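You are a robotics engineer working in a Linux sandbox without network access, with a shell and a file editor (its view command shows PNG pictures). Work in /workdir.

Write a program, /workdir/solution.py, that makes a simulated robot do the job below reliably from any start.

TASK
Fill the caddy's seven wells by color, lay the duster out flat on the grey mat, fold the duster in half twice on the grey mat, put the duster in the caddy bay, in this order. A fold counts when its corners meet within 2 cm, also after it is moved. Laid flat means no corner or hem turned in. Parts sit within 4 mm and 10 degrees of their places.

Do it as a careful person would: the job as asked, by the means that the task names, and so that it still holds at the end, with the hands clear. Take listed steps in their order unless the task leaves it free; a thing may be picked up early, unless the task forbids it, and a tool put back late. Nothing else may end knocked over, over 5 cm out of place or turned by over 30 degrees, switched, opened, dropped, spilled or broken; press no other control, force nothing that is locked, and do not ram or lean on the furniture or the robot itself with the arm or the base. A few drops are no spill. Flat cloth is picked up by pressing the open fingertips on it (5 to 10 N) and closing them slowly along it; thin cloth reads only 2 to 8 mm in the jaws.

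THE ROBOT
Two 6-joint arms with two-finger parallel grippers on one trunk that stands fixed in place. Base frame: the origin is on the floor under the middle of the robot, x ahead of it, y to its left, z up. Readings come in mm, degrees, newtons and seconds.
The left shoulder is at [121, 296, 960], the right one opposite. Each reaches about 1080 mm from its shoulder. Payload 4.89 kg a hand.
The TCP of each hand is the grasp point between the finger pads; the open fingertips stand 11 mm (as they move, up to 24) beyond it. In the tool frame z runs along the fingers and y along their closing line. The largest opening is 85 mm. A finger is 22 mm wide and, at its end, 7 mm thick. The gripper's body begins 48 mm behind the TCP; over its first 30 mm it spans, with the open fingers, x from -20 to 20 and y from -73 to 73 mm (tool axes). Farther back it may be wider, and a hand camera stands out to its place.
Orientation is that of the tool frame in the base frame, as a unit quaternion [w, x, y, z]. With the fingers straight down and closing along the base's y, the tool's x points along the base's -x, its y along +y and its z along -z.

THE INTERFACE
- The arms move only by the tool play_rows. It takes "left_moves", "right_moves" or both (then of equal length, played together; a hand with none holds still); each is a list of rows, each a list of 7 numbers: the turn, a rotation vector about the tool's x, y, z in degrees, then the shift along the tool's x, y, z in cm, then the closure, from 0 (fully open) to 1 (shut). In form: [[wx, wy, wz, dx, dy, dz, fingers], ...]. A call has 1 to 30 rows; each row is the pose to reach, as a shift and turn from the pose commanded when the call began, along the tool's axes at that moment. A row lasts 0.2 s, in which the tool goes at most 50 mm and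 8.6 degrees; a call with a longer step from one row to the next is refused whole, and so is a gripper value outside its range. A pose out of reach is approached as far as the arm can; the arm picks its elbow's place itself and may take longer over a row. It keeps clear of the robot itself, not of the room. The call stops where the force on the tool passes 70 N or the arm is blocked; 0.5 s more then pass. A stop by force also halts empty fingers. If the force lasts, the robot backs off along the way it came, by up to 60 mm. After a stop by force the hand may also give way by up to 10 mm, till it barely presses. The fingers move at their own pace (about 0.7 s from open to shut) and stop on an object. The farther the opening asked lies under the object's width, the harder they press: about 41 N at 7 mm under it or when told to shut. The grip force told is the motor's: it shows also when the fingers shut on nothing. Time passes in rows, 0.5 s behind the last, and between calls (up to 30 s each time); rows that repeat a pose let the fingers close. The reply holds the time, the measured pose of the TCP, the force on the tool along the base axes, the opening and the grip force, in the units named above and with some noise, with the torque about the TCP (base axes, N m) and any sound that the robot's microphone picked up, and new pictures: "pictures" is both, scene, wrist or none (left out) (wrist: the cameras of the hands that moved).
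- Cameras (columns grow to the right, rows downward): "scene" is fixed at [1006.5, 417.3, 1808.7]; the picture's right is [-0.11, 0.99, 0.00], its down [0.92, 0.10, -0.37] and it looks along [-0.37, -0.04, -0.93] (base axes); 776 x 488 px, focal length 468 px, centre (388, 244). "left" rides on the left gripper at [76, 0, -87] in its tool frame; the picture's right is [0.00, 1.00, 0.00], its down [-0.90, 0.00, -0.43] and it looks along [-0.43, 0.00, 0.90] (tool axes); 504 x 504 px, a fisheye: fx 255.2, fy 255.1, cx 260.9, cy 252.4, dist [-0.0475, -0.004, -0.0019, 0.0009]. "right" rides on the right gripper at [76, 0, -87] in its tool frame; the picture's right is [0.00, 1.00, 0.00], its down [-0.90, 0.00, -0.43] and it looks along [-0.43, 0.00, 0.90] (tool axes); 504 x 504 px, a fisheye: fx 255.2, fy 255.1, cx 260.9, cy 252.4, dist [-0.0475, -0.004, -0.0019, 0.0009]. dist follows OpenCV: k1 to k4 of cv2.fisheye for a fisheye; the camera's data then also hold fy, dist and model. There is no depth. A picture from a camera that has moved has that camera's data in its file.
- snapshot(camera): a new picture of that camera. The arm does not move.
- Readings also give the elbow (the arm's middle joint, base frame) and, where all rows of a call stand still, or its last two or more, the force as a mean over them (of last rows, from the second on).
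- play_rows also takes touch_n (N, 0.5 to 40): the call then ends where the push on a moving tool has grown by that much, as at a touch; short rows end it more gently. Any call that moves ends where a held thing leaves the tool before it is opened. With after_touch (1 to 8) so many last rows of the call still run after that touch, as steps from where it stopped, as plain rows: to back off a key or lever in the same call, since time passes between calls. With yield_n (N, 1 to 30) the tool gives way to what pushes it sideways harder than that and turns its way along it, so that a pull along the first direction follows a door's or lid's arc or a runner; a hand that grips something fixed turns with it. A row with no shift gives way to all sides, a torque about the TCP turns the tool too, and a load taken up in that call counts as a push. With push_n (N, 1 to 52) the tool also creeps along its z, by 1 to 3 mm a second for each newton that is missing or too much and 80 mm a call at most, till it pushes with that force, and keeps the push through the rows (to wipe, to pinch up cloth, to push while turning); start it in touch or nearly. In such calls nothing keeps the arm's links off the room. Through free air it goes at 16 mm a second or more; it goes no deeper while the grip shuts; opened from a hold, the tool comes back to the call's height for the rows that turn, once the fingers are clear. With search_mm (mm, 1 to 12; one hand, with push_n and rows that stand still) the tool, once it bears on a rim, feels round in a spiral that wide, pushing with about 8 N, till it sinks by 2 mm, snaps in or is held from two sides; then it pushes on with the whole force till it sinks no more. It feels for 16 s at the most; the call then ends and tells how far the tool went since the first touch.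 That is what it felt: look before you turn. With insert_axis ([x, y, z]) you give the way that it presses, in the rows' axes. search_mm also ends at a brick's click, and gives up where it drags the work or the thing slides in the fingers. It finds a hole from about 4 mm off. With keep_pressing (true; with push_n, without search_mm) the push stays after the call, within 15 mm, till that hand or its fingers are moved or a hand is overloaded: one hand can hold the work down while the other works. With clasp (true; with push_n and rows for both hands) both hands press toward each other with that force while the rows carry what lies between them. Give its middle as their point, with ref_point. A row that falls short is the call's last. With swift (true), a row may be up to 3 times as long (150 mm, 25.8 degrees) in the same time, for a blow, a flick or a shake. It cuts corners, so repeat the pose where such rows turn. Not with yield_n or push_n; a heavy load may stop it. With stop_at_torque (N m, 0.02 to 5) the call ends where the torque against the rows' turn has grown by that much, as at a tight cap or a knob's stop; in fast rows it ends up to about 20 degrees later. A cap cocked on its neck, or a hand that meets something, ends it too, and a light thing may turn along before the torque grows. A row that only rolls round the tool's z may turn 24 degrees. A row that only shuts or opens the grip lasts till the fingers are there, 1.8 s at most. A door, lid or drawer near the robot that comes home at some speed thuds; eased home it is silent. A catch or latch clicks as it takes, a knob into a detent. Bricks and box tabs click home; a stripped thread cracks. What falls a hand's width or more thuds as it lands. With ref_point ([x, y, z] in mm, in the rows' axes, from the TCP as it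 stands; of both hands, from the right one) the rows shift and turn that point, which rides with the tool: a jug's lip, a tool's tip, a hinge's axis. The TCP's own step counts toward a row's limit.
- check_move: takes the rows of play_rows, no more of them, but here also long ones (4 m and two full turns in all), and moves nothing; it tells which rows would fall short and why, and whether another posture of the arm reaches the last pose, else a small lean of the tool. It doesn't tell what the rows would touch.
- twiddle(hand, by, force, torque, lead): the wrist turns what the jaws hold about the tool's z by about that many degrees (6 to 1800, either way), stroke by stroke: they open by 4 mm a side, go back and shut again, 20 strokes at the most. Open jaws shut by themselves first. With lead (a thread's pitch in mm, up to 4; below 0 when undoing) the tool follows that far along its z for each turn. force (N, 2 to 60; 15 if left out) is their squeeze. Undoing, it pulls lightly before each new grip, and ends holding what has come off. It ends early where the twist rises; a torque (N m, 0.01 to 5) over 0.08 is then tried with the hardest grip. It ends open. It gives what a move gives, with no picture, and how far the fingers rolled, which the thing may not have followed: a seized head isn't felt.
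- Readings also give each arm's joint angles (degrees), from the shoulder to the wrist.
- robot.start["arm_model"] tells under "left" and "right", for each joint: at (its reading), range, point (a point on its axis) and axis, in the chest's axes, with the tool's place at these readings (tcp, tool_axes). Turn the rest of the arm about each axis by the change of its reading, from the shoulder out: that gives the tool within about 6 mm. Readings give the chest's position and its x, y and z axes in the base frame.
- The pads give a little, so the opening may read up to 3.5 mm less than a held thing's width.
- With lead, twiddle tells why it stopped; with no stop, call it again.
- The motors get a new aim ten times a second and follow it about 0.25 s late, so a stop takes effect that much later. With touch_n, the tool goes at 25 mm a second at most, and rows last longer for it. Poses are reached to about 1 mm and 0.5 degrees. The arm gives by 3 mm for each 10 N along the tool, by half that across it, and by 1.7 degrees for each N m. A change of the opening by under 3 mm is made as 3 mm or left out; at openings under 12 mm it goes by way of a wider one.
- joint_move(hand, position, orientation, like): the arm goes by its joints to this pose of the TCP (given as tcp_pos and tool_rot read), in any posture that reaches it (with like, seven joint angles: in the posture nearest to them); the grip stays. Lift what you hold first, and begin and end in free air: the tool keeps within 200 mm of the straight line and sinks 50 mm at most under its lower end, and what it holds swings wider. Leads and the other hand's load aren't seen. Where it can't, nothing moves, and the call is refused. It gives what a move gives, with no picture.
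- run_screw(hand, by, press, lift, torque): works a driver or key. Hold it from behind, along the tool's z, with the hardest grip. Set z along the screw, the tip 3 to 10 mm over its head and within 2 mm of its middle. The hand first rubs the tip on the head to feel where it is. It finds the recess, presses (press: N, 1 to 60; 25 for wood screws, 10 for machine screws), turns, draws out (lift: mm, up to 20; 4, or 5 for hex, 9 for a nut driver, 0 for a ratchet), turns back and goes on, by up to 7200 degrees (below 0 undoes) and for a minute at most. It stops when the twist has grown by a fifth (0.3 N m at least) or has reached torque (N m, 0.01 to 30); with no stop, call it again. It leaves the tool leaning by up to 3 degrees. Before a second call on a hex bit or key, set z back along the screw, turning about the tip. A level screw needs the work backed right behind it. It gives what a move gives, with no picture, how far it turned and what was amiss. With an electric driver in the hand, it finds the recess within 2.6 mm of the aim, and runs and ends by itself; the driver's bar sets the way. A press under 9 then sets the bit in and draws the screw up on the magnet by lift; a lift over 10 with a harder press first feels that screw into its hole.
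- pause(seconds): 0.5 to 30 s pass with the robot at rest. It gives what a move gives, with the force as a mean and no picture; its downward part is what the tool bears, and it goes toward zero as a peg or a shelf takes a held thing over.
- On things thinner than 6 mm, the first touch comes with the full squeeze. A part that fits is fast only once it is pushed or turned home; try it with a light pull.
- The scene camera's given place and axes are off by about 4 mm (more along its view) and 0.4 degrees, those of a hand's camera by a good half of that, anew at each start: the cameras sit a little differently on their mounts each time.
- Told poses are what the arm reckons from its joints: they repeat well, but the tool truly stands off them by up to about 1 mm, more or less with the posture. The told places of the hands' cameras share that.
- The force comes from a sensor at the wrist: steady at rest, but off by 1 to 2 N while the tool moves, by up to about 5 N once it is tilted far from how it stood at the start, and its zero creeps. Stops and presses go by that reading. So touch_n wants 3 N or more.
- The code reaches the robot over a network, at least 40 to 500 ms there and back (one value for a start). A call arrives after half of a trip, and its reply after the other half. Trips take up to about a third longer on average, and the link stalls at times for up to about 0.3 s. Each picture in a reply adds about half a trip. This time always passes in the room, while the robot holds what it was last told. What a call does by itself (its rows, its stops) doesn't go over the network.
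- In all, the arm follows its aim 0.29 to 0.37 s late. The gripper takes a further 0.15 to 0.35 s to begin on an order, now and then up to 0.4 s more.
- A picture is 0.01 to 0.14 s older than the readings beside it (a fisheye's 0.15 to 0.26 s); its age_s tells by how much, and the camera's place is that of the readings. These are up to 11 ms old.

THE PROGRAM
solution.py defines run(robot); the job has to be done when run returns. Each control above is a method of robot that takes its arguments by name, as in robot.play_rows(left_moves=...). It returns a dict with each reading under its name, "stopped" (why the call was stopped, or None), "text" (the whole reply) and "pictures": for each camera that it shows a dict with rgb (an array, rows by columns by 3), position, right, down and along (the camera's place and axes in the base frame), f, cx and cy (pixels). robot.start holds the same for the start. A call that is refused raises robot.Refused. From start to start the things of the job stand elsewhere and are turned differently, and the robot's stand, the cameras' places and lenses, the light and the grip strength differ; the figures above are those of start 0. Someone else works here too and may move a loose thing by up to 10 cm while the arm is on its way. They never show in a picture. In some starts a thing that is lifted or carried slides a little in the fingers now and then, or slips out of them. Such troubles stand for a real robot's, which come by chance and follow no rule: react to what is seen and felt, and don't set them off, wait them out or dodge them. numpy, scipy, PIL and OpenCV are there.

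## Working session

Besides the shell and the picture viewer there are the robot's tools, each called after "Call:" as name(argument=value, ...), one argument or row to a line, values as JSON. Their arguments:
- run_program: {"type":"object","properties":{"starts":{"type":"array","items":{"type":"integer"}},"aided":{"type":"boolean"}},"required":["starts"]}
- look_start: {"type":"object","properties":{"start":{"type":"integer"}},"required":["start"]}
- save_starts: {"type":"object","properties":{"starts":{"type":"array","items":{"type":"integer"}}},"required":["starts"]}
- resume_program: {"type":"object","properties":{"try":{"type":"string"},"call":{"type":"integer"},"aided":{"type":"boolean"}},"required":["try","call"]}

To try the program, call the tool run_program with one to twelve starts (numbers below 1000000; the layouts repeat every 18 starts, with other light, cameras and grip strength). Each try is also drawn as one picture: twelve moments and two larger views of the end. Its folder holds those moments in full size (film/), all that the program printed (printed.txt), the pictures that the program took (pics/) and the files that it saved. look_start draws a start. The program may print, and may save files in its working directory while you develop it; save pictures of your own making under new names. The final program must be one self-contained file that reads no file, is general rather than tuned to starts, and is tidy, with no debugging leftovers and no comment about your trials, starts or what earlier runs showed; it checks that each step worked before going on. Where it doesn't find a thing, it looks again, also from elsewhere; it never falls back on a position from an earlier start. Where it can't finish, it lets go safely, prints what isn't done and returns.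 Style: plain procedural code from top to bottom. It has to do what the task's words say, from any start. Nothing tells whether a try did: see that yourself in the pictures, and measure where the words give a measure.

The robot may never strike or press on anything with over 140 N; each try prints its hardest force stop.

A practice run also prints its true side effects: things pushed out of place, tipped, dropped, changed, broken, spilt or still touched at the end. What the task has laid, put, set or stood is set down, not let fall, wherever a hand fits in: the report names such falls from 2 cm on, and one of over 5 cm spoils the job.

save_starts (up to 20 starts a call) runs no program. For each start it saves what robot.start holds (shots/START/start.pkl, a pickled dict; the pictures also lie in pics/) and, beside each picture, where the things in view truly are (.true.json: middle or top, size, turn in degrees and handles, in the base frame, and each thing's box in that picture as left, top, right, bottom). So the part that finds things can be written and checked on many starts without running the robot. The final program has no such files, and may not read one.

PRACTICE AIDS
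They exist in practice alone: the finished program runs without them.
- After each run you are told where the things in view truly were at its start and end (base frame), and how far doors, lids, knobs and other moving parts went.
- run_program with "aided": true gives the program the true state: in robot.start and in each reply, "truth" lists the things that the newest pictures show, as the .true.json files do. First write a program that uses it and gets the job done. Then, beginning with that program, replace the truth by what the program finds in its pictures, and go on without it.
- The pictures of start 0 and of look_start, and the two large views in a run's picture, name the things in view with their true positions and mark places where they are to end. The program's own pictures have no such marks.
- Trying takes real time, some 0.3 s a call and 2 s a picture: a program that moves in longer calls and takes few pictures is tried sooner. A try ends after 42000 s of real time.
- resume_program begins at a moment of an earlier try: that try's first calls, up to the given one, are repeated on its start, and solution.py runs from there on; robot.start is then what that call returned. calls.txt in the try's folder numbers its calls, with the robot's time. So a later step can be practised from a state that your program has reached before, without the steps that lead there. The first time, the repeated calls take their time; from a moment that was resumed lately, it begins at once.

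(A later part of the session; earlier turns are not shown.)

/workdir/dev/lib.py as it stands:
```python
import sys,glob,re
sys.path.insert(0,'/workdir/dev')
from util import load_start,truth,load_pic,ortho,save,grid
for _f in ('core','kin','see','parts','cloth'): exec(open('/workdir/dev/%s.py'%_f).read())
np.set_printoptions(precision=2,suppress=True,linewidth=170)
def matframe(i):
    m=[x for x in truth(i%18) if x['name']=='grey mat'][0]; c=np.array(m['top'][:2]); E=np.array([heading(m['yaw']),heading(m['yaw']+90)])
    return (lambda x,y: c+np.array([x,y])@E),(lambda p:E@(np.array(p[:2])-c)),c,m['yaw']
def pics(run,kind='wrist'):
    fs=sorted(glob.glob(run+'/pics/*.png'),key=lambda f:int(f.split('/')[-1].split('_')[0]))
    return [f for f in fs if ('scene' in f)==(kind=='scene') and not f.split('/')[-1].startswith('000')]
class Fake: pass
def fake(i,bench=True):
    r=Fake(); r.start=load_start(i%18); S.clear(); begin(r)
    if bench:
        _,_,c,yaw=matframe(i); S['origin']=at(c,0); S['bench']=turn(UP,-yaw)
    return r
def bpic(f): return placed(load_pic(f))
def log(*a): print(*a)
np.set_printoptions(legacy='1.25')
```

```bash
cd /workdir/dev; W=520 python3 st.py 106; python3 t14.py 106 | cut -c5-
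```

```text
112 D 37 d 76 L2.8 SHORT 95(15) L1.6 99(11) F 52/p31 L13.3n 50/p40 L11.6 46/p41 L13.9 49/p31 L15.4n 76 L7.1 96(15) L2.3 98(17) L6.7 98(9) F 53/p31 d 32 # rope 328 d 37 # rope 326 d 30 # rope 282 # stretch 33 L12.0n 54 L6.6 94(28) d 33 # rope 353 # stretch 44 d 56 # rope 363 # stretch 50 L5.4 81 L5.0 SHORT 88(13) L5.6 95(16) L3.1 97(8) F 53/p40 L13.7 SHORT SHORT SHORT SHORT SHORT SHORT SHORT TROUBLE
113 D 36 d 59 L3.7 94(7) L1.7 95(5) L2.9 93(5) L3.6 97(5) F 52/p32 L7.4 55 L4.5 87 L4.2 97(7) F 50/p21 L4.2 91(6) L1.4 91(8) L3.2 99(4) F 50/p11 R-3 t3.2 t3.2|2.4 25/a35 P25/a35 s3.2 B22/a50
114 H 37 d 79 L2.2 100(4) F 51/p9 R2 t11.6 t2.9|11.6 35 d 46 # rope 288 d 44 # rope 327 d 32 # rope 304 # stretch 44 L3.3 92(12) L3.2 95(13) L1.9 97(7) F SHORT 91(6) L2.2 95(11) L3.2 97(12) L2.8 97(12) L3.0 97(12) F 51/p9 R2 t2.9 t3.5|2.9 25/a27 P25/a27 s11.3 B27/a56 27/a56 TROUBLE
115 H 34 d 56 L4.6 99(5) F 51/p5 R0 t4.4 t3.7|4.4 26/a5 P26/a5 s11.6 B27/a8
116 D 32 d 62 L5.8 75 L2.2 99(6) F 50/p8 R-3 t3.7 t3.7|2.7 27/a33 P27/a33 s9.9 B29/a55 29/a55 TROUBLE
117 H 34 d 54 L3.4 SHORT 29 d 29 # rope 237 d 37 # rope 316 d 41 # rope 332 # stretch SHORT 41 L8.3 65 L4.5 68 L2.5 99(6) F 51/p7 R-3 t3.5 t2.3|3.5 26/a16 P26/a16 s11.7 B27/a35 27/a35 d 20/p49 d SHORT 20/p49 # rope 201 d 23/p51 # rope 175 d 37 # rope 294 # stretch 33 L6.1 40 d 38 # rope 348 # stretch 39 L7.6 86 L3.3 92(6) L2.8 SHORT 92(6) L3.2 96(5) F 51/p30 R-3 t2.7 t4.3|2.7 28/a56 d 23/a64 # rope 178 d 29 # rope 294 d 29 # rope 301 # stretch 56 L8.8 65 L9.8 63 L4.8 97(11) L3.7 SHORT 97(11) F 50/p15 R-3 t3.5 t5.1|3.1 28
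118 H 34 d 42 d 46 # rope 369 # stretch 26 L7.2 42 d 47 # rope 390 # stretch 44 L9.1 41 d 37 # rope 355 # stretch 40 L10.1 80 L2.2 97(7) F 49/p12 R1 t2.9 t8.8|2.9 27/a37 P27/a37 s3.3 B28/a49
119 D 37 d 56 L6.9 93(19) L4.9 98(28) L4.8 SHORT 98(8) F 51/p21 R-3 t4.5 t3.9|2.8 27/a25 P27/a25 s3.9 B27/a22
120 H 36 d 79 L2.0 100(5) F 51/p11 R3 t10.0 t4.0|10.0 35/p59 d 50 # rope 277 d 35 # rope 332 d 37 # rope 291 # stretch 31 L7.8 66 L4.2 97(8) F 49/p16 R0 t3.2 t3.6|3.2 26/a16 P26/a16 s2.8 B26/a16
121 D 35 d 69 L2.6 98(5) F 51/p15 R-3 t9.7 t9.2|2.7 32/p27 d 36 # rope 286 d 43 # rope 365 # stretch 41 d 46 # rope 331 d 40 # rope 318 d 38 # rope 287 # stretch 43 L8.6 38 d 32 # rope 277 d 33 # rope 302 d 37 # rope 328 # stretch 32 L7.9 36 d 32 # rope 256 d 32 # rope 256 d 32 # rope 256 # stretch 45 L11.1n 43 d 47 # rope 361 # stretch 43 L7.0 45 d 37 # rope 343 # stretch 42 L11.3 67 L5.3 93(19) L3.4 82 d 43 # rope 390 # stretch 35 L8.7 42 d 30 # rope 269 d 30 # rope 266 d 37 # rope 302 # stretch 43 L12.3 45 d 40 # rope
122 H 34 d SHORT 33 d 71 L2.3 98(6) F 50/p9 R-3 t2.7 t8.0|2.4 27/a59 d 26/p53 # rope 177 d 27/p59 # rope 179 d 40/p56 # rope 282 # stretch 54 L3.2 96(14) L2.0 97(9) F 50/p13 R-3 t10.0 t2.7|9.5 32/p27 d 36 # rope 271 d 36 # rope 268 d 32/p51 # rope 289 # stretch 34 L8.6 37 d 55 # rope 353 55 d 54 # rope 338 54 d 46 # rope 330 d 38 # rope 320 d 38 # rope 285 # stretch 43 L7.8 95(13) L4.3 94(16) L4.2 93(21) L5.7 89 L4.2 97(17) L6.4 93(17) L5.0 95(11) F 53/p48 R9 R9 46/p44 TROUBLE
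125 D 35 d 71 L6.8 97(13) L3.5 97(9) F 52/p31 L3.1 99(7) F 52/p35 L13.9n 50 L4.8 78 L2.2 96(27) L5.0n 89 L7.1 96(11) F 52/p24 TROUBLE
112 D pred    7 got   -5 lat   -9 z(10  1)->( 1  1) | pred   12 got   30 lat   -6 z( 1 11)->( 5 10)  [(7.5, 3.9), (7.8, 3.6)] 
112 D pred    9 got   -7 lat  -19 z( 5  1)->( 3  3) | pred   -3 got   17 lat  -24 z( 1  9)->(14  9)  [(7.5, 3.6), (7.7, 6.5)] 
112 D pred    7 got   -9 lat  -21 z( 8  6)->( 1 10) | pred    8 got   30 lat  -24 z(22  3)->( 1  4)  [(8.2, 4.4), (7.2, 6.0)] 
113 D pred    9 got   25 lat   18 z(16  6)->( 1  7) | pred    0 got  -14 lat   20 z( 4  1)->( 5  1)  [(8.1, 2.0), (6.7, 1.6)] 
113 D pred    1 got   -5 lat   -7 z( 9  1)->( 2  1) | pred   -1 got    2 lat  -21 z(13  1)->( 1  1)  [(8.3, 2.0), (6.5, 2.0)] 
113 D pred   -5 got   -2 lat    3 z(15  2)->( 1  4) | pred    3 got   10 lat    4 z( 5  1)->( 1  3)  [(8.1, 2.0), (7.9, 3.2)] 
114 H pred    0 got   -6 lat   -1 z( 1  8)->( 1  8) | pred    1 got    0 lat   -1 z( 1  2)->( 1  7)  [(7.5, 4.1), (7.3, 3.5)] 
114 H pred  -17 got -251 lat   55 z( 2  9)->( 2  9) | pred   -4 got -263 lat   58 z( 6  1)->( 8  3)  [(8.6, 3.2), (7.4, 0.0)] 
114 H pred   15 got    8 lat   -4 z( 2  8)->( 8 11) | pred    7 got    0 lat    1 z( 3  6)->( 1  7)  [(7.3, 3.2), (8.1, 2.3)] 
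115 H pred   -5 got   -2 lat    0 z( 1  7)->( 1  6) | pred   -2 got    3 lat    0 z( 9  1)->( 1  2)  [(8.1, 3.1), (7.4, 2.4)] 
116 D pred   -5 got   -7 lat    2 z(13  1)->( 1  1) | pred    2 got   -2 lat    5 z( 1  1)->( 3  2)  [(6.6, 2.4), (8.1, 2.0)] 
117 H pred  -10 got   -2 lat    0 z(10  4)->( 1  8) | pred   -6 got   -3 lat   -2 z( 6  3)->( 1  3)  [(7.8, 2.0), (7.3, 2.0)] 
117 H pred   15 got   -9 lat  -11 z( 1  6)->( 2  8) | pred    5 got   29 lat    1 z(14  7)->( 1  9)  [(9.0, 5.9), (7.5, 5.5)] 
117 H pred    4 got  -13 lat   -8 z( 1  1)->(15 12) | pred  -12 got  -10 lat   -6 z(13  6)->( 1  5)  [(6.0, 4.7), (8.4, 5.5)] 
118 H pred  -10 got    0 lat   -2 z(11  1)->( 1 13) | pred   -6 got   -5 lat    3 z( 1 11)->( 4 14)  [(7.6, 2.0), (8.5, 2.0)] 
119 D pred    3 got   -4 lat   -6 z(10  1)->( 1  1) | pred  -14 got  -17 lat  -10 z( 1  1)->(12 18)  [(7.2, 2.0), (7.7, 1.7)] 
120 H pred   -7 got    0 lat    4 z( 1  8)->( 4  8) | pred   -7 got   -6 lat    5 z( 6  7)->( 1  8)  [(8.7, 2.0), (7.7, 2.0)] 
120 H pred   -5 got   -9 lat  -10 z(15  6)->( 1 10) | pred    4 got    6 lat    0 z( 1  2)->( 6  4)  [(8.0, 2.0), (7.2, 1.6)] 
121 D pred    9 got   -9 lat   -8 z( 5  1)->( 1  1) | pred    6 got    5 lat   -5 z( 6  4)->( 1 14)  [(6.8, 5.1), (7.9, 5.9)] 
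122 H pred    3 got    0 lat   -2 z( 6  1)->( 1  2) | pred    1 got   -2 lat   -4 z( 8  5)->( 1  9)  [(8.3, 2.7), (7.9, 2.0)] 
122 H pred  -18 got   -5 lat    1 z(10  8)->( 1  8) | pred   -6 got   -1 lat    0 z( 1 12)->( 1 14)  [(7.2, 3.6), (7.6, 2.0)] 
122 H pred  -13 got  -37 lat   29 z( 1  6)->(11  1) | pred  -18 got  -43 lat   15 z( 6  2)->( 1  5)  [(7.6, 4.1), (6.3, 5.3)] 
125 D pred   15 got   28 lat   11 z( 8  1)->( 1  1) | pred   10 got    6 lat   14 z( 1  9)->( 6  9)  [(6.3, 1.9), (7.5, 4.1)] 
125 D pred    5 got   -3 lat  -16 z( 3  1)->( 1  3) | pred    7 got   28 lat  -17 z( 2  1)->(12  1)  [(6.3, 1.9), (7.8, 4.3)] 
125 D pred   22 got   19 lat   -3 z( 1  1)->( 2  3) | pred    5 got   18 lat  -12 z( 1  8)->(20 11)  [(9.6, 1.9), (7.3, 1.7)] 
```

```bash
cd /workdir; ls dev; wc -l dev/core.py dev/kin.py dev/see.py dev/parts.py dev/cloth.py dev/main.py dev/dbg.py; cat dev/core.py dev/dbg.py dev/main.py
```

```text
aid.py
cloth.py
core.py
dbg.py
e.py
e1.py
e10.py
e11.py
e2.py
e3.py
e4.py
e5.py
e6.py
e7.py
e8.py
e9.py
ed1.py
kin.py
last.py
lc.sh
lib.py
ls.sh
main.py
mk.sh
old
old_cloth_1.txt
old_cloth_2.txt
old_cloth_3.txt
old_cloth_4.txt
old_cloth_5.txt
old_cloth_6.txt
parts.py
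pv.py
sc.py
see.py
show.py
st.py
sv.py
t1.py
t10.py
t11.py
t12.py
t13.py
t14.py
t15.py
t16.py
t2.py
t3.py
t3b.py
t3c.py
t4.py
t5.py
t6.py
t7.py
t8.py
t9.py
t_det.py
util.py
v.py
wr.py
wv.py
  156 dev/core.py
   92 dev/kin.py
  130 dev/see.py
  426 dev/parts.py
  682 dev/cloth.py
   61 dev/main.py
   45 dev/dbg.py
 1592 total
import itertools

import cv2
import numpy as np
from scipy import ndimage
from scipy.optimize import least_squares, linear_sum_assignment
from scipy.spatial.transform import Rotation

HANDS = ('left', 'right')
UP = np.array([0.0, 0.0, 1.0])
LENS = np.array([76.0, 0.0, -87.0])        # hand camera, tool frame
TABLE, MAT_TOP = 720.0, 722.0
MAT_HALF = np.array([200.0, 220.0])
WALLS = np.array([715.0, 345.0])           # at the bench's end and behind it, from the mat's middle
ARM_RADIUS = 65.0
HAND_BULK = np.array([[85.0, 0.0, -92.0], [0.0, 62.0, -58.0], [0.0, -62.0, -58.0]])

S = {}                                     # robot, newest readings and what has been found


class Trouble(Exception):
    """A step that can't be finished."""


# ---------------------------------------------------------------- geometry

def unit(v):
    v = np.asarray(v, float)
    return v / (np.linalg.norm(v) + 1e-12)


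def dist(a, b):
    return np.linalg.norm(np.asarray(a)[..., :2] - np.asarray(b)[..., :2], axis=-1)


def at(xy, z):
    return np.array([xy[0], xy[1], z], float)


def heading(deg):
    return np.array([np.cos(np.radians(deg)), np.sin(np.radians(deg))])


def bearing(v):
    return float(np.degrees(np.arctan2(v[1], v[0])))


def wrap(deg):
    return (deg + 180.0) % 360.0 - 180.0


def axes(deg):
    """Rows: the x and y directions of a frame turned by `deg`."""
    return np.array([heading(deg), heading(deg + 90.0)])


def turn(axis, deg):
    x, y, z = unit(axis)
    K = np.array([[0.0, -z, y], [z, 0.0, -x], [-y, x, 0.0]])
    return np.eye(3) + np.sin(np.radians(deg)) * K + (1.0 - np.cos(np.radians(deg))) * K @ K


def tool_rot(yaw, tilt=0.0):
    """Fingers down, camera behind them as seen along `yaw`, fingertips swung forward by `tilt`."""
    return turn(UP, yaw) @ turn([0, 1, 0], 180.0 - tilt)


def reach_rot(yaw, tilt):
    """Fingertips swung toward `yaw` by `tilt`, with the camera above them."""
    return tool_rot(yaw + 180.0, -tilt)


# ---------------------------------------------------------------- readings and moves, in the bench's frame

def to_bench(p):
    return S['bench'] @ (np.asarray(p, float) - S['origin'])


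def note(reply):
    S['now'].update({k: v for k, v in reply.items() if k != 'pictures'})
    return reply


def pose(hand):
    w, x, y, z = S['now'][hand + '_tool_rot']
    return to_bench(S['now'][hand + '_tcp_pos']), S['bench'] @ Rotation.from_quat([x, y, z, w]).as_matrix()


def width(hand):
    return S['now'][hand + '_grip_width']


def force(hand):
    return S['bench'] @ S['now'][hand + '_force']


def closure(opening):
    return float(np.clip(1.0 - opening / 85.0, 0.0, 1.0))


def finger_length(opening):
    """How far the fingertips stand beyond the TCP."""
    return float(np.interp(opening, [0, 20, 42, 60, 85], [23.5, 23.3, 21.8, 18.5, 10.7]))


def sample(hand, stops, speed):
    """Poses and openings, one for each row, along straight legs through `stops` (place, rotation, opening, rows)."""
    p, R = pose(hand)
    w = S['opening'][hand]
    rows = []
    for stop in stops:
        q, Q, v, n = (old if new is None else new for old, new in zip((p, R, w, 1), (*stop, None, None, None)))
        spin = Rotation.from_matrix(R.T @ Q).as_rotvec()
        n = int(np.ceil(max(n, np.linalg.norm(q - p) / (0.2 * speed), np.degrees(np.linalg.norm(spin)) / 8.0)))
        rows += [(p + t * (q - p), R @ Rotation.from_rotvec(t * spin).as_matrix(), w + t * (v - w)) for t in np.arange(1, n + 1) / n]
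        p, R, w = q, Q, v
    return rows


def play(tracks, **options):
    """Plays the rows of one or both hands; tells whether they all ran."""
    n = max(len(track) for track in tracks.values())
    for first in range(0, n, 30):
        moves = {}
        for hand, track in tracks.items():
            p, R = pose(hand)
            rows = (track + [track[-1]] * n)[first:min(first + 30, n)]
            moves[hand + '_moves'] = [[*np.degrees(Rotation.from_matrix(R.T @ Q).as_rotvec()).tolist(), *(R.T @ (q - p) / 10).tolist(), closure(w)]
                                      for q, Q, w in rows]
            S['opening'][hand] = rows[-1][2]
        reply = note(S['robot'].play_rows(**moves, **options))
        if reply['stopped'] or 'short by' in reply['text']:
            if not options: log('SHORT', (reply['stopped'] or '')[:70], [l[-130:] for l in reply['text'].split('\n') if 'short by' in l]) #DBG
            return False
    return True


def move(hand, *stops, speed=220.0, **options):
    return play({hand: sample(hand, stops, speed)}, **options)


def placed(pic):
    """A picture with its camera's place and axes in the bench's frame."""
    return {**pic, 'position': to_bench(pic['position']), **{k: S['bench'] @ pic[k] for k in ('right', 'down', 'along')}}


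def snap(camera):
    pic = placed(note(S['robot'].snapshot(camera=camera))['pictures'][camera])
    pic['position'] = pic['position'] + S['lens_shift'][camera] @ [pic['right'], pic['down'], pic['along']]
    return pic


def begin(robot):
    S.update(robot=robot, now=dict(robot.start), origin=np.zeros(3), bench=np.eye(3), arms=read_arms(robot.start))
    S['opening'] = {hand: width(hand) for hand in HANDS}
    S['lens_shift'] = {camera: np.zeros(3) for camera in (*HANDS, 'scene')}


import time
T0=time.time()
def log(*a):
    with open('log.txt','a') as f: print('%4d'%S['now'].get('clock',0),*a,file=f)
def tr(name):
    return [x for x in S['now'].get('truth') or [] if x['name'] in name]
def dbg_part(xy,R):
    T=[to_bench(x['centre'])[:2] for x in tr(('paint pot','wax stick'))]
    if T:
        d=xy-min(T,key=lambda t:dist(t,xy)); log('  seen-true along,left',(axes(bearing(R[:,2]))@d).round(1))
def dbg_parts():
    if 'truth' not in S['now']: return
    S['now'].update(truth=S['robot'].snapshot(camera='scene').get('truth'))
    log('  parts',[(int(x['size'][0]),to_bench(x['centre']).round().astype(int).tolist(),x['tilt']) for x in tr(('paint pot','wax stick'))])
DROP=set()
def dbg_drop(hand,k):
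    if k not in DROP: return False
    DROP.discard(k); p,R=pose(hand)
    move(hand,(p,turn(at(heading(bearing(R[:,2])+30+S['now']['clock']*37%120),0),-34 if k<3 else -20)@R)); move(hand,(None,None,width(hand)+8,1),(None,None,None,4)); move(hand,(p,R,0.0)); return True
np.set_printoptions(precision=2,suppress=True,linewidth=170,legacy='1.25')
def dbg_cloth(tag,cam=None):
    if 'truth' not in S['now']: return
    if cam: note(S['robot'].snapshot(camera=cam))
    d=tr(('duster',))
    if not d: return log(tag,'unseen')
    d=d[0]; C=np.array([to_bench(c) for c in d['own_corners']]); C[:,2]-=722
    G=np.linalg.norm(C[:,None]-C,axis=2); pairs=min(max(G[0,1],G[2,3]),max(G[0,3],G[1,2]))
    log('TRUE',tag,' '.join('(%d,%d,%d)'%tuple(c.round()) for c in C),'top',d['top_z']-722,'open',d['lies_open'],'pairs %d all %d'%(pairs,G.max()),'w',width('left'),width('right'))
MATS=[{'top': [582.0, 547.0, 722.0], 'yaw': -45.0}, {'top': [798.0, 25.0, 722.0], 'yaw': -90.0}, {'top': [582.0, 547.0, 722.0], 'yaw': -45.0}, {'top': [798.0, 25.0, 722.0], 'yaw': -90.0}, {'top': [582.0, 547.0, 722.0], 'yaw': -45.0}, {'top': [582.0, 547.0, 722.0], 'yaw': -45.0}, {'top': [798.0, -25.0, 722.0], 'yaw': -90.0}, {'top': [798.0, -25.0, 722.0], 'yaw': -90.0}, {'top': [582.0, 547.0, 722.0], 'yaw': -45.0}, {'top': [798.0, -125.0, 722.0], 'yaw': -90.0}, {'top': [798.0, 25.0, 722.0], 'yaw': -90.0}, {'top': [582.0, 547.0, 722.0], 'yaw': -45.0}, {'top': [798.0, -25.0, 722.0], 'yaw': -90.0}, {'top': [582.0, 547.0, 722.0], 'yaw': -45.0}, {'top': [798.0, -25.0, 722.0], 'yaw': -90.0}, {'top': [798.0, -25.0, 722.0], 'yaw': -90.0}, {'top': [798.0, 25.0, 722.0], 'yaw': -90.0}, {'top': [582.0, 547.0, 722.0], 'yaw': -45.0}]
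def dbg_begin(robot,start=None):
    begin(robot)
    for h in HANDS: S['opening'][h]=width(h) if width(h)>8 else 0.0
    m=MATS[start%18] if start is not None else [x for x in note(robot.snapshot(camera='scene'))['truth'] if x['name']=='grey mat'][0]
    S['origin']=at(m['top'],0); S['bench']=turn(UP,-m['yaw'])
    S['oblique']=dist(shoulder('right'),(0,0))>1000.
    S['lead']='left' if S['oblique'] else 'right'
    S['caddy']=np.array([508.,42.]),0.
V={}
def dbg_diff(tag,cam):
    note(S['robot'].snapshot(camera=cam)); d=tr(('duster',))
    if not d: return log(tag,'unseen')
    C=np.array([to_bench(c) for c in d[0]['own_corners']])
    log(tag,'span01 %d span32 %d'%(dist(C[0],C[1]),dist(C[3],C[2])),(C[3]-C[0]).round(),(C[2]-C[1]).round(),'w',width('left'),width('right'))


# ---------------------------------------------------------------- the job

def find_bench():
    """Sets the bench's frame on the mat, finds the caddy roughly and chooses the hands."""
    centre, yaw, _ = find_mat(placed(S['robot'].start['pictures']['scene']))
    S.update(origin=at(centre, 0.0), bench=turn(UP, -yaw))
    S['caddy'] = find_caddy(placed(S['robot'].start['pictures']['scene']), (0.0, 50.0), (750.0, 330.0))[1:]
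    S['oblique'] = dist(shoulder('right'), (0.0, 0.0)) > 1000.0
    S['lead'] = 'left' if S['oblique'] else 'right'


def true_bench(hand):
    """Moves the bench's frame to where the hand's camera sees the mat, and the scene camera's place along with it."""
    centre, _, fitting = fit_mat(without_hand(look_from(hand, np.array([0.0, -40.0]), 1100.0, 0.0)), np.zeros(2), 0.0)
    log('true_bench', centre, round(_, 2), round(fitting, 2)) #DBG
    if fitting > 0.35:
        scene = placed(S['robot'].start['pictures']['scene'])
        S['lens_shift']['scene'] = np.array([scene[k] for k in ('right', 'down', 'along')]) @ at(centre, 0.0)
        S.update(origin=S['origin'] + at(centre, 0.0) @ S['bench'], caddy=(S['caddy'][0] - centre, S['caddy'][1]))


def put_duster_away(hand):
    """Lays the duster flat, folds it twice and stows it; where a step doesn't come out right, begins again."""
    for slack in (14.0, 16.0, 18.0, 18.0, 18.0)[:V.get('rounds', 3)]:
        fold_once(lay_flat())
        ring = survey()
        if not (lies_folded(ring, SIDE, slack - 1.0) and on_mat(ring)):
            if abs(share(ring) - 0.52) < 0.08:
                lay_by_hem(ring, [corner for corner in likely_corners(ring) if ring[corner[1], 1] > ring[:, 1].mean()])
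            continue
        fold_again(ring)
        ring = survey()
        for _ in range(3):
            if not lies_folded(ring, SIDE / 2, slack + 1.0):
                break
            sight_caddy(hand)
            stow(ring)
            ring = in_bay()
            dbg_cloth('stowed') #DBG
            if ring is not None and lies_folded(ring, SIDE / 2, slack + 4.0):
                return
            ring = survey()
    raise Trouble('the duster is not folded and in the bay')


def run(robot):
    begin(robot)
    try:
        find_bench()
        hand = min(HANDS, key=lambda h: dist(shoulder(h), S['caddy'][0]))
        park('left' if hand == 'right' else 'right')
        fill_wells(hand)
        log('WELLS'); dbg_parts() #DBG
        true_bench(hand)
        put_duster_away(hand)
    except Trouble as trouble:
        print('Not done:', trouble)
        log('TROUBLE', trouble) #DBG
    log('END', time.time() - T0) #DBG
```

```bash
cd /workdir/dev; sed -n 1,420p cloth.py
```

```text
# ---------------------------------------------------------------- seeing the duster

SIDE = 298.0                               # of the flat duster
FOUR_LAYERS = 2.6                          # the least that they read in the jaws
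SLIDE = 24.0                               # bares the lower hem of the doubled duster
NEAREST_PINCH = 385.0                      # to a shoulder: a folded arm doesn't press evenly


def yellowness(rgb):
    return np.nan_to_num((rgb[..., :2].min(-1) - rgb[..., 2]) / (rgb[..., :2].max(-1) + 20.0))


def disc(radius):
    return cv2.getStructuringElement(cv2.MORPH_ELLIPSE, (2 * radius + 1, 2 * radius + 1))


def duster_outline(pic, z=MAT_TOP + 2.0):
    """Points 1 mm apart round the largest strongly yellow patch of the bench, counter-clockwise; None if there is none."""
    grid = plan_grid((130.0, 10.0), (560.0, 330.0), 1.0)
    yellow = cv2.GaussianBlur(yellowness(colours(pic, grid, z)), (0, 0), 1.0)
    if np.sum(yellow > 0.36) < 1500:
        return None
    level = np.percentile(yellow[yellow > 0.36], 75)
    core = cv2.morphologyEx(np.uint8(yellow > 0.66 * level), cv2.MORPH_OPEN, disc(2))
    mask = cv2.morphologyEx(cv2.dilate(core, disc(4)) & (yellow > 0.42 * level), cv2.MORPH_CLOSE, disc(2))
    rings = cv2.findContours(mask, cv2.RETR_EXTERNAL, cv2.CHAIN_APPROX_NONE)[0]
    if not rings:
        return None
    column, row = max(rings, key=cv2.contourArea)[::-1, 0].T
    ring = ndimage.gaussian_filter1d(grid[row, column], 1.5, axis=0, mode='wrap')
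    run = np.cumsum(dist(ring, np.roll(ring, 1, 0)))
    return np.column_stack([np.interp(np.arange(run[-1]), run, c, period=run[-1]) for c in ring.T])


def share(ring):
    """How much of the flat duster an outline covers."""
    return cv2.contourArea(np.float32(ring)) / SIDE ** 2


def cross(a, b):
    return a[..., 0] * b[..., 1] - a[..., 1] * b[..., 0]


def stretch(ring, first, last):
    return np.roll(ring, -first, 0)[:(last - first) % len(ring) + 1]


def line_through(points):
    along, spot = cv2.fitLine(np.float32(points), cv2.DIST_HUBER, 1.0, 0.01, 0.01).reshape(2, 2).astype(float)
    return spot, along * np.sign(along @ (points[-1] - points[0]) + 1e-9)


def meeting(a, b):
    return a[0] + a[1] * cross(b[0] - a[0], b[1]) / (cross(a[1], b[1]) + 1e-9)


def four_corners(ring):
    """Where the four sides of a roughly square-cornered outline meet, counter-clockwise."""
    marks = np.sort(cv2.convexHull(np.float32(ring[::4]), returnPoints=False)[:, 0]) * 4
    hull = ring[marks]
    spans = cross(hull[None, :, None] - hull[:, None, None], hull[None, None, :] - hull[:, None, None])
    i, j = np.unravel_index((spans.max(2) - spans.min(2)).argmax(), spans.shape[:2])
    marks = np.sort(marks[[i, spans[i, j].argmin(), j, spans[i, j].argmax()]])
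    sides = [stretch(ring, a, b) for a, b in zip(marks, np.roll(marks, -1))]
    lines = [line_through(side[len(side) // 12:len(side) - len(side) // 12]) for side in sides]
    return np.array([meeting(lines[k - 1], lines[k]) for k in range(4)])


def side_lengths(ring):
    quad = four_corners(ring)
    return dist(quad, np.roll(quad, -1, 0))


def likely_corners(ring):
    """Points of an outline that may be corners of the cloth: how unlike one each is, its index, and the directions of its two hems."""
    onward, back = (np.roll(ring, -step, 0) - ring for step in (30, -30))
    angle = np.degrees(np.arctan2(cross(onward, back), np.sum(onward * back, 1))) % 360.0
    found = []
    for k in np.flatnonzero((ndimage.minimum_filter1d(angle, 61, mode='wrap') == angle) & (angle < 135.0)):
        hems = stretch(ring, k + 10, k + 70), stretch(ring, k - 70, k - 10)[::-1]
        lines = [line_through(hem) for hem in hems]
        bent = sum(abs(cross(hem - spot, along)).max() for hem, (spot, along) in zip(hems, lines))
        skew = abs(wrap(bearing(lines[1][1]) - bearing(lines[0][1]) - 90.0))
        found.append((min(bent / 5.0, 2.0) + skew / 15.0 + min(dist(meeting(*lines), ring[k]) / 15.0, 1.5), k, lines[0][1], lines[1][1]))
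    return found


def hem_at(pic, spot, outward):
    """Where the yellow ends on a line through `spot`."""
    grid = plan_grid(spot, (30.0, 8.0), 0.5, bearing(outward))
    profile = yellowness(colours(pic, grid, MAT_TOP + 1.0)).mean(0)
    return grid[16, np.convolve(profile, [-1, -1, -1, -1, 0, 1, 1, 1, 1], 'valid').argmax() + 4]


def survey():
    """The duster's outline with both hands drawn back."""
    for hand in HANDS + HANDS:
        park(hand)
    ring = duster_outline(snap('scene'))
    dbg_cloth('survey') #DBG
    for spot in [(0.0, -60.0), (300.0, -60.0), (0.0, 160.0), (300.0, 160.0)]:
        if ring is not None and share(ring) > 0.08:
            return ring
        ring = duster_outline(without_hand(look_from(S['lead'], np.array(spot), 1090.0, 0.0)))
        park(S['lead'])
    raise Trouble('the duster is not to be seen')


def measure(centre, yaw, z):
    """The duster's outline seen from above along `yaw`, which makes it truest across that line."""
    hand, height = S['lead'], 1100.0
    views = [(at(centre[:2] - 0.2 * (height - TABLE) * heading(a), height) - reach_rot(a, 8.0) @ LENS, reach_rot(a, 8.0)) for a in (yaw, yaw + 180.0)]
    views += [(at(centre[:2] + 0.2 * (height - TABLE) * heading(a), height) - tool_rot(a, 8.0) @ LENS, tool_rot(a, 8.0)) for a in (yaw, yaw + 180.0)]
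    views = [view for view in views if margin(hand, *view) > 0.0]
    if views:
        travel(hand, *views[0], 0.0)
    ring = duster_outline(without_hand(look(hand) if views else look_from(hand, centre, height, 0.0)), z)
    park(hand)
    return ring


# ---------------------------------------------------------------- planning for one or both hands

def tip_pose(tip, R, opening=0.0):
    """The TCP's place with the fingertips over `tip` and their lowest edge at its height."""
    return tip - finger_length(opening) * R[:, 2] + 11.0 * abs(R[2, 0]) * UP


def arm_gap(poses):
    """The least gap between the two arms, taken as chains of balls."""
    chains = []
    for hand, (p, R) in poses.items():
        base, elbow, fore, neck, wrist, _ = posture(hand, p, R)[2]
        side, flange = neck - fore, p - 110.0 * R[:, 2]
        links = [(base + side, elbow + side, 70.0), (elbow, fore, 50.0), (neck, wrist, 50.0), (wrist, flange, 50.0), (flange, p, 30.0), (flange, p + R @ LENS, 30.0)]
        chains.append(np.concatenate([np.linspace([*a, radius], [*b, radius], 12) for a, b, radius in links]))
    a, b = chains[0][:, None], chains[-1]
    return np.min(np.linalg.norm(a[..., :3] - b[:, :3], axis=2) - a[..., 3] - b[:, 3]) if len(chains) > 1 else np.inf


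def reaching(hand, tip, R, opening=0.0):
    """TCP and rotation that bring the fingertips to `tip`, swung outward as far as the reach asks for, and that swing
    (degrees; infinite if none does). Near the bench both fingertips stay at one height."""
    height, outward = tip[2] - MAT_TOP, np.cross(at(tip - shoulder(hand), 0.0), UP)
    pivots = [R[:, 1] * np.sign(R[:, 1] @ outward + 1e-9)] * int(height < 20.0) + [outward] * int(height > 10.0)
    for axis, swing in itertools.product(pivots, range(0, 58, 3)):
        Q = turn(axis, swing) @ R
        if min(margin(hand, tip_pose(tip + rise * UP, Q), Q) for rise in (0.0, 70.0 * (height < 20.0))) > 6.0:
            return tip_pose(tip, Q, opening), Q, swing
    return tip_pose(tip, R, opening), R, np.inf


def splayed(tip, yaw, other):
    """The tool's rotation along `yaw`, leaning away from the other hand's fingertips where they are close."""
    return tool_rot(yaw, np.clip((240.0 - dist(tip, other)) / 5.0, 0.0, 22.0) * np.sign(heading(yaw) @ (other - tip)[:2]))


def plan_ways(ways, leans=None):
    """Fingertip places and rotations along each hand's way, a list of places and closing directions that begins with the pinch;
    None if the arms can't go there. `leans` may give, by hand, the tilt to keep toward the left of the closing direction."""
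    choices = []
    for (hand, way), other in zip(ways.items(), reversed(ways.values())):
        choices.append([])
        for side in (90.0, -90.0):
            track = [(tip, tool_rot(closing + side, leans[hand] * side / 90.0) if leans else splayed(tip, closing + side, near)) for (tip, closing), (near, _) in zip(way, other)]
            poses = [reaching(hand, *stop) for stop in track]
            swings, rolls = np.array([(swing, posture(hand, p, R)[1]) for p, R, swing in poses]).T
            if swings.max() < np.inf and np.all(abs(np.diff(rolls)) < 150.0) and dist(way[0][0], shoulder(hand)) > NEAREST_PINCH:
                hover = poses[0][0] + 70.0 * UP, poses[0][1]
                choices[-1].append((swings.max() + 2 * swings[0] + abs(rolls).max() / 10, track, [hover] + [stop[:2] for stop in poses]))
    for combination in sorted(itertools.product(*choices), key=lambda c: sum(choice[0] for choice in c)):
        if all(arm_gap(dict(zip(ways, poses))) > 12.0 for poses in zip(*[choice[2] for choice in combination])):
            return dict(zip(ways, [choice[1] for choice in combination]))
    return None


def bar_ways(grips, route):
    """Ways for two hands that hold the ends of a line of cloth. `grips` gives each hand's pinch as place and closing direction,
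    `route` the line's middle, height, bearing from the left hand to the right, and length."""
    ways = {}
    for hand, sign in zip(HANDS, (-0.5, 0.5)):
        xy, closing = grips[hand]
        ways[hand] = [(at(xy, MAT_TOP), closing)]
        across = 90.0 * round(wrap(closing - route[0][2]) / 90.0)
        ways[hand] += [(at(middle + sign * length * heading(yaw), MAT_TOP + z), yaw + across) for middle, z, yaw, length in route]
    return ways


def swung(grips, height, start, yaw):
    """A route that lifts a line of cloth to this height and takes it, turning, to a new place."""
    line = grips['right'][0] - grips['left'][0]
    middle, length = (grips['right'][0] + grips['left'][0]) / 2, np.linalg.norm(line)
    turning = wrap(yaw - bearing(line))
    steps = [(0.0, 60.0), (0.25, height), (0.5, height), (0.75, height), (1.0, height)]
    return [(middle + t * (start - middle), z, bearing(line) + t * turning, length) for t, z in steps]


# ---------------------------------------------------------------- handling cloth

def together(*legs, speed=150.0, **options):
    """Moves hands in step. Each leg gives, by hand, (place, rotation, opening) and the least number of rows."""
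    now = {hand: (*pose(hand), S['opening'][hand]) for stops, _ in legs for hand in stops}
    tracks = {hand: [] for hand in now}
    for stops, rows in legs:
        for hand, old in now.items():
            now[hand] = p, R, _ = [a if b is None else b for a, b in zip(old, (*stops.get(hand, ()), None, None, None))]
            rows = max(rows, np.linalg.norm(p - old[0]) / (0.2 * speed), np.degrees(Rotation.from_matrix(old[1].T @ R).magnitude()) / 8.0)
        for hand in now:
            tracks[hand].append((*now[hand], np.ceil(rows)))
    return play({hand: sample(hand, track, speed) for hand, track in tracks.items()}, **options)


def shifted(hands, shift):
    return {hand: (pose(hand)[0] + shift,) for hand in hands}


def opened(hands, opening):
    return {hand: (None, None, opening) for hand in hands}


def has_cloth(hands):
    return all(width(hand) > 0.8 for hand in hands)


def press(grips, opening, push=7.5):
    """Sets the open fingertips on the cloth, at a place and with a rotation for each hand."""
    over = lambda z: {hand: (tip_pose(at(xy, MAT_TOP + z), R, opening), R, opening) for hand, (xy, R) in grips.items()}
    together((over(22.0), 2), (over(7.0), 3))
    together((opened(grips, opening), 7), push_n=push)


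def gather(hands, push=7.5):
    """Closes the pressed fingers slowly along the cloth and eases off."""
    if not together((opened(hands, 0.0), 9), ({}, 2), push_n=push) and 'force' not in (S['now']['stopped'] or ''):
        log('  GATHER CUT', S['now']['text'][:400].replace('\n', ' '), [S['now'][h + '_joint angles'] for h in hands]) #DBG
        together((opened(hands, 0.0), 1), ({}, 3), push_n=push)
    log('  gathered', [(round(force(hand)[2], 1), width(hand)) for hand in hands], S['now']['stopped'] or '') #DBG
    together((shifted(hands, 6.0 * UP), 2), ({}, 2))
    return has_cloth(hands)


def follow(tracks, first, last=None, speed=130.0):
    """Takes the held cloth along a part of the planned tracks, keeping each hand as far off its track as it is now.
    Tells whether the cloth is still in the fingers."""
    off = {hand: track[first - 1][1].T @ at(fingertips(hand) - track[first - 1][0], 0.0) for hand, track in tracks.items()}
    legs = [({hand: reaching(hand, tip + at(R @ off[hand], 0.0), R)[:2] for hand, (tip, R) in zip(tracks, stops)}, 1) for stops in zip(*tracks.values())]
    arrived = together(*legs[first:last], speed=speed)
    if not arrived: log('LOST', [width(hand) for hand in HANDS]) #DBG
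    return has_cloth(tracks) and (arrived or together(legs[first:last][-1], speed=speed) or has_cloth(tracks))


def fingertips(hand):
    p, R = pose(hand)
    return p + finger_length(S['opening'][hand]) * R[:, 2]


def rise_clear(hands):
    """Lifts the empty hands off the bench, drawing the right one aside where the arms would meet."""
    together((shifted(hands, 26.0 * UP), 3))
    (p, R), left = pose('right'), pose('left')
    if arm_gap({'left': left, 'right': (p + 70.0 * UP, R)}) < 25.0:
        aside = [p + at(120.0 * heading(yaw), 15.0) for yaw in range(0, 360, 30)]
        move('right', (max(aside, key=lambda q: min(arm_gap({'left': left, 'right': (q, R)}), 3.0 * margin('right', q, R))), R))
    together((shifted(hands, 35.0 * UP), 2))


def let_go(hands, opening=30.0):
    """Lays down whatever still hangs from the hands, opens and rises."""
    laden = [hand for hand in hands if S['opening'][hand] == 0.0 and has_cloth([hand]) and fingertips(hand)[2] > MAT_TOP + 50.0]
    if len(laden) == 1:
        hand, tip = laden[0], fingertips(laden[0])
        park(HANDS[hand == 'left'])
        move(hand, reaching(hand, at([-90.0 if tip[0] > 40.0 else 170.0, -120.0], MAT_TOP + 20.0), pose(hand)[1])[:2], speed=130.0)
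    elif laden:
        together((shifted(laden, (MAT_TOP + 25.0 - min(fingertips(hand)[2] for hand in laden)) * UP), 1), speed=130.0)
    hands = laden or hands
    together((opened(hands, opening), 3), ({}, 2))
    rise_clear(hands)


def iron(strokes):
    """Holds the cloth down with one fingertip while the other slides outward over it, turning out what is turned in.
    `strokes` gives, by hand, the place that is held, the outward direction and the tool's rotation."""
    spread = lambda opening, z: {hand: (tip_pose(at(held + opening / 2 * outward, z[hand]), R, opening), R, opening) for hand, (held, outward, R) in strokes.items()}
    together((spread(14.0, dict.fromkeys(strokes, MAT_TOP + 35.0)), 2))
    press({hand: (held + 7.0 * outward, R) for hand, (held, outward, R) in strokes.items()}, 14.0, 6.0)
    level = {hand: fingertips(hand)[2] - 11.0 * abs(R[2, 0]) for hand, (_, _, R) in strokes.items()}
    together(*[(spread(opening, level), 1) for opening in np.linspace(18.0, 85.0, 17)], ({}, 2), push_n=6.0)
    log('  ironed', [(force(h).round().tolist(), width(h)) for h in strokes], S['now']['stopped'] or '') #DBG
    together((shifted(strokes, 8.0 * UP), 2), (shifted(strokes, 40.0 * UP), 1))


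def level_spot(xy, R, opening, inward):
    """The nearest place inward where both fingertips stand on one side of the mat's edge."""
    for spot in xy + np.arange(0.0, 45.0, 3.0)[:, None] * inward:
        first, second = ((abs(spot + side * (opening / 2 + 3.0) * R[:2, 1]) < MAT_HALF).all() for side in (-1.0, 1.0))
        if first == second:
            return spot
    return xy


def pinch_corners(tracks, corners, opening):
    """Looks at each corner from close above, corrects the aim by what it sees, and pinches."""
    grips = {}
    for hand, (corner, inward) in corners.items():
        xy, R = tracks[hand][0][0][:2], reaching(hand, *tracks[hand][0])[1]
        arrived = travel(hand, tip_pose(at(xy, MAT_TOP + 70.0), R), R, 85.0)
        ring = duster_outline(look(hand)) if arrived else None
        near = [] if ring is None else ring[dist(ring, corner) < 28.0]
        if len(near) < 20:
            return False
        seen = near[np.argmin(near @ inward)]
        log('  corner', hand, corner, seen - corner) #DBG
        grips[hand] = level_spot(xy + seen - corner, R, opening, inward), R
    press(grips, opening)
    return gather(list(grips))


# ---------------------------------------------------------------- laying the duster flat

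def clear_of_caddy(xy):
    """Whether the open fingers fit here: beside the caddy or in the middle of its bay."""
    return not over_caddy(xy, 45.0) or abs(axes(S['caddy'][1]) @ (xy - on_caddy(BAY))).max() < BAY_HALF - 40.0


def tip_grips(ring, toward):
    """Pinches at the likely corners of an outline, those farthest along `toward` first: the corner with its inward direction,
    and the pinch's place with its closing direction."""
    grips = []
    for _, k, onward, back in sorted(likely_corners(ring), key=lambda c: c[0] - ring[c[1]] @ toward):
        for hem, across in itertools.permutations(sorted((onward, back), key=lambda along: -along @ toward)):
            grips.append(((ring[k], unit(onward + back)), (ring[k] + 31.0 * hem + 13.0 * across, bearing(hem))))
    return [grip for grip in grips if clear_of_caddy(grip[1][0])]


def drag_by_corner(grips, goal, ahead, stops):
    """Takes the duster by the first corner in reach and draws it along `ahead` to the goal.
    `stops` are places on the way, as their distances before the goal and their heights."""
    hand = S['lead']
    for (held, (xy, closing)), turning in itertools.product(grips, (1.0, 0.5, 0.0)):
        trailing = closing + turning * wrap(bearing(-ahead) - bearing(held[1]))
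        way = [(at(xy, MAT_TOP), closing), (at(xy + 25.0 * ahead, MAT_TOP + 60.0), closing)]
        way += [(at(goal - short * ahead, MAT_TOP + z), trailing) for short, z in (*stops, (30.0, 65.0), (-5.0, 35.0), (0.0, 18.0))]
        tracks = plan_ways({hand: way})
        if tracks:
            log('drag', held[0], round(closing), stops[0]) #DBG
            if pinch_corners(tracks, {hand: held}, 45.0):
                follow(tracks, 1)
            let_go([hand], 45.0)
            return


def drag_onto_mat(ring):
    """Draws the duster low across the mat by one corner, which opens it out behind."""
    goal = np.array([-140.0, -10.0])
    ahead = unit(goal - ring.mean(0))
    drag_by_corner(tip_grips(ring, ahead / 40.0), goal, ahead, [(0.65 * dist(ring, goal).min(), 70.0)])


def lay_frame():
    """The bearing from the left hand to the right at which both reach well, and the place for the flat duster."""
    return (-80.0, np.array([14.0, -30.0])) if S['oblique'] else (0.0, np.array([0.0, -42.0]))


def plan_lay(grips, side, span, reach, height):
    """Tracks that hang the duster between the hands, stretch it to `span` and lay it down on the mat to one side,
    with the hands ending `reach` beyond the mat's middle; and the way that it is drawn."""
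    yaw, centre = lay_frame()
    ahead = heading(yaw + 90.0 * side)
    end = centre + reach * ahead
    route = swung(grips, height, end - (height - 20.0) * ahead, yaw)
    stops = (height - 20.0, height), (height - 45.0, height - 50.0), (80.0, 80.0), (10.0, 25.0), (0.0, 12.0)
    route += [(end - back * ahead, z, route[-1][2], span) for back, z in stops]
    return all(clear_of_caddy(xy) for xy, _ in grips.values()) and plan_ways(bar_ways(grips, route)), ahead


def hang_and_lay(tracks, held, opening):
    """Pinches two corners, hangs the duster taut between them and lays it down; tells whether it is still held."""
    if not (pinch_corners(tracks, held, opening) and follow(tracks, 1, 6)):
        return False
    together(({hand: reaching(hand, *track[6])[:2] for hand, track in tracks.items()}, 8), touch_n=6.0)
    log('  taut', dist(fingertips('left'), fingertips('right')).round(), width('left'), width('right')) #DBG
    return has_cloth(HANDS) and follow(tracks, 7)


def open_out(ring):
    """Opens a bunched duster. Hung from any point, its lowest one is a corner; hung from that, the opposite corner is lowest.
    Stretched between those two, it falls into a triangle, whose short sides are hems."""
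    ahead, toward = heading(-15.0), heading(-15.0) / 100.0
    for _ in range(3):
        drag_by_corner(tip_grips(ring, toward), np.array([255.0, -130.0]), ahead, [(360.0, 250.0), (380.0, 425.0), (365.0, 370.0)])
        ring, toward = survey(), -ahead / 10.0
        log('# rope', round(np.ptp(ring @ ahead))) #DBG
        if np.ptp(ring @ ahead) > 335.0:
            break
    for ends in itertools.product(tip_grips(ring, -ahead / 10.0)[:4], tip_grips(ring, ahead / 10.0)[:4]):
        held, grips = ({hand: end[k] for hand, end in zip(HANDS, ends)} for k in (0, 1))
        tracks, _ = plan_lay(grips, -1, 375.0, 85.0, 240.0)
        if tracks:
            log('# stretch') #DBG
            hang_and_lay(tracks, held, 45.0)
            let_go(HANDS, 45.0)
            break
    ring = survey()
    lay_by_hem(ring, likely_corners(ring))


def lay_hem_down(tracks, ahead):
    """Lets the held hem go, tips it forward and irons it out at both corners."""
    ends = {hand: fingertips(hand)[:2] for hand in HANDS}
    together(({hand: (pose(hand)[0] + at(18.0 * ahead, -5.0), None, 40.0) for hand in HANDS}, 5),
             (shifted(HANDS, at(28.0 * ahead, -5.0)), 3), (shifted(HANDS, at(28.0 * ahead, 35.0)), 2))
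    rotation = {hand: reaching(hand, at(ends[hand] + 20.0 * ahead, MAT_TOP), tracks[hand][-1][1])[1] for hand in HANDS}
    for back in (55.0, 25.0):
        iron({hand: (ends[hand] - back * ahead, ahead, rotation[hand]) for hand in HANDS})
    rise_clear(HANDS)
    for hand in HANDS:
        park(hand, 35.0 * (S['oblique'] and hand == 'left'))
```

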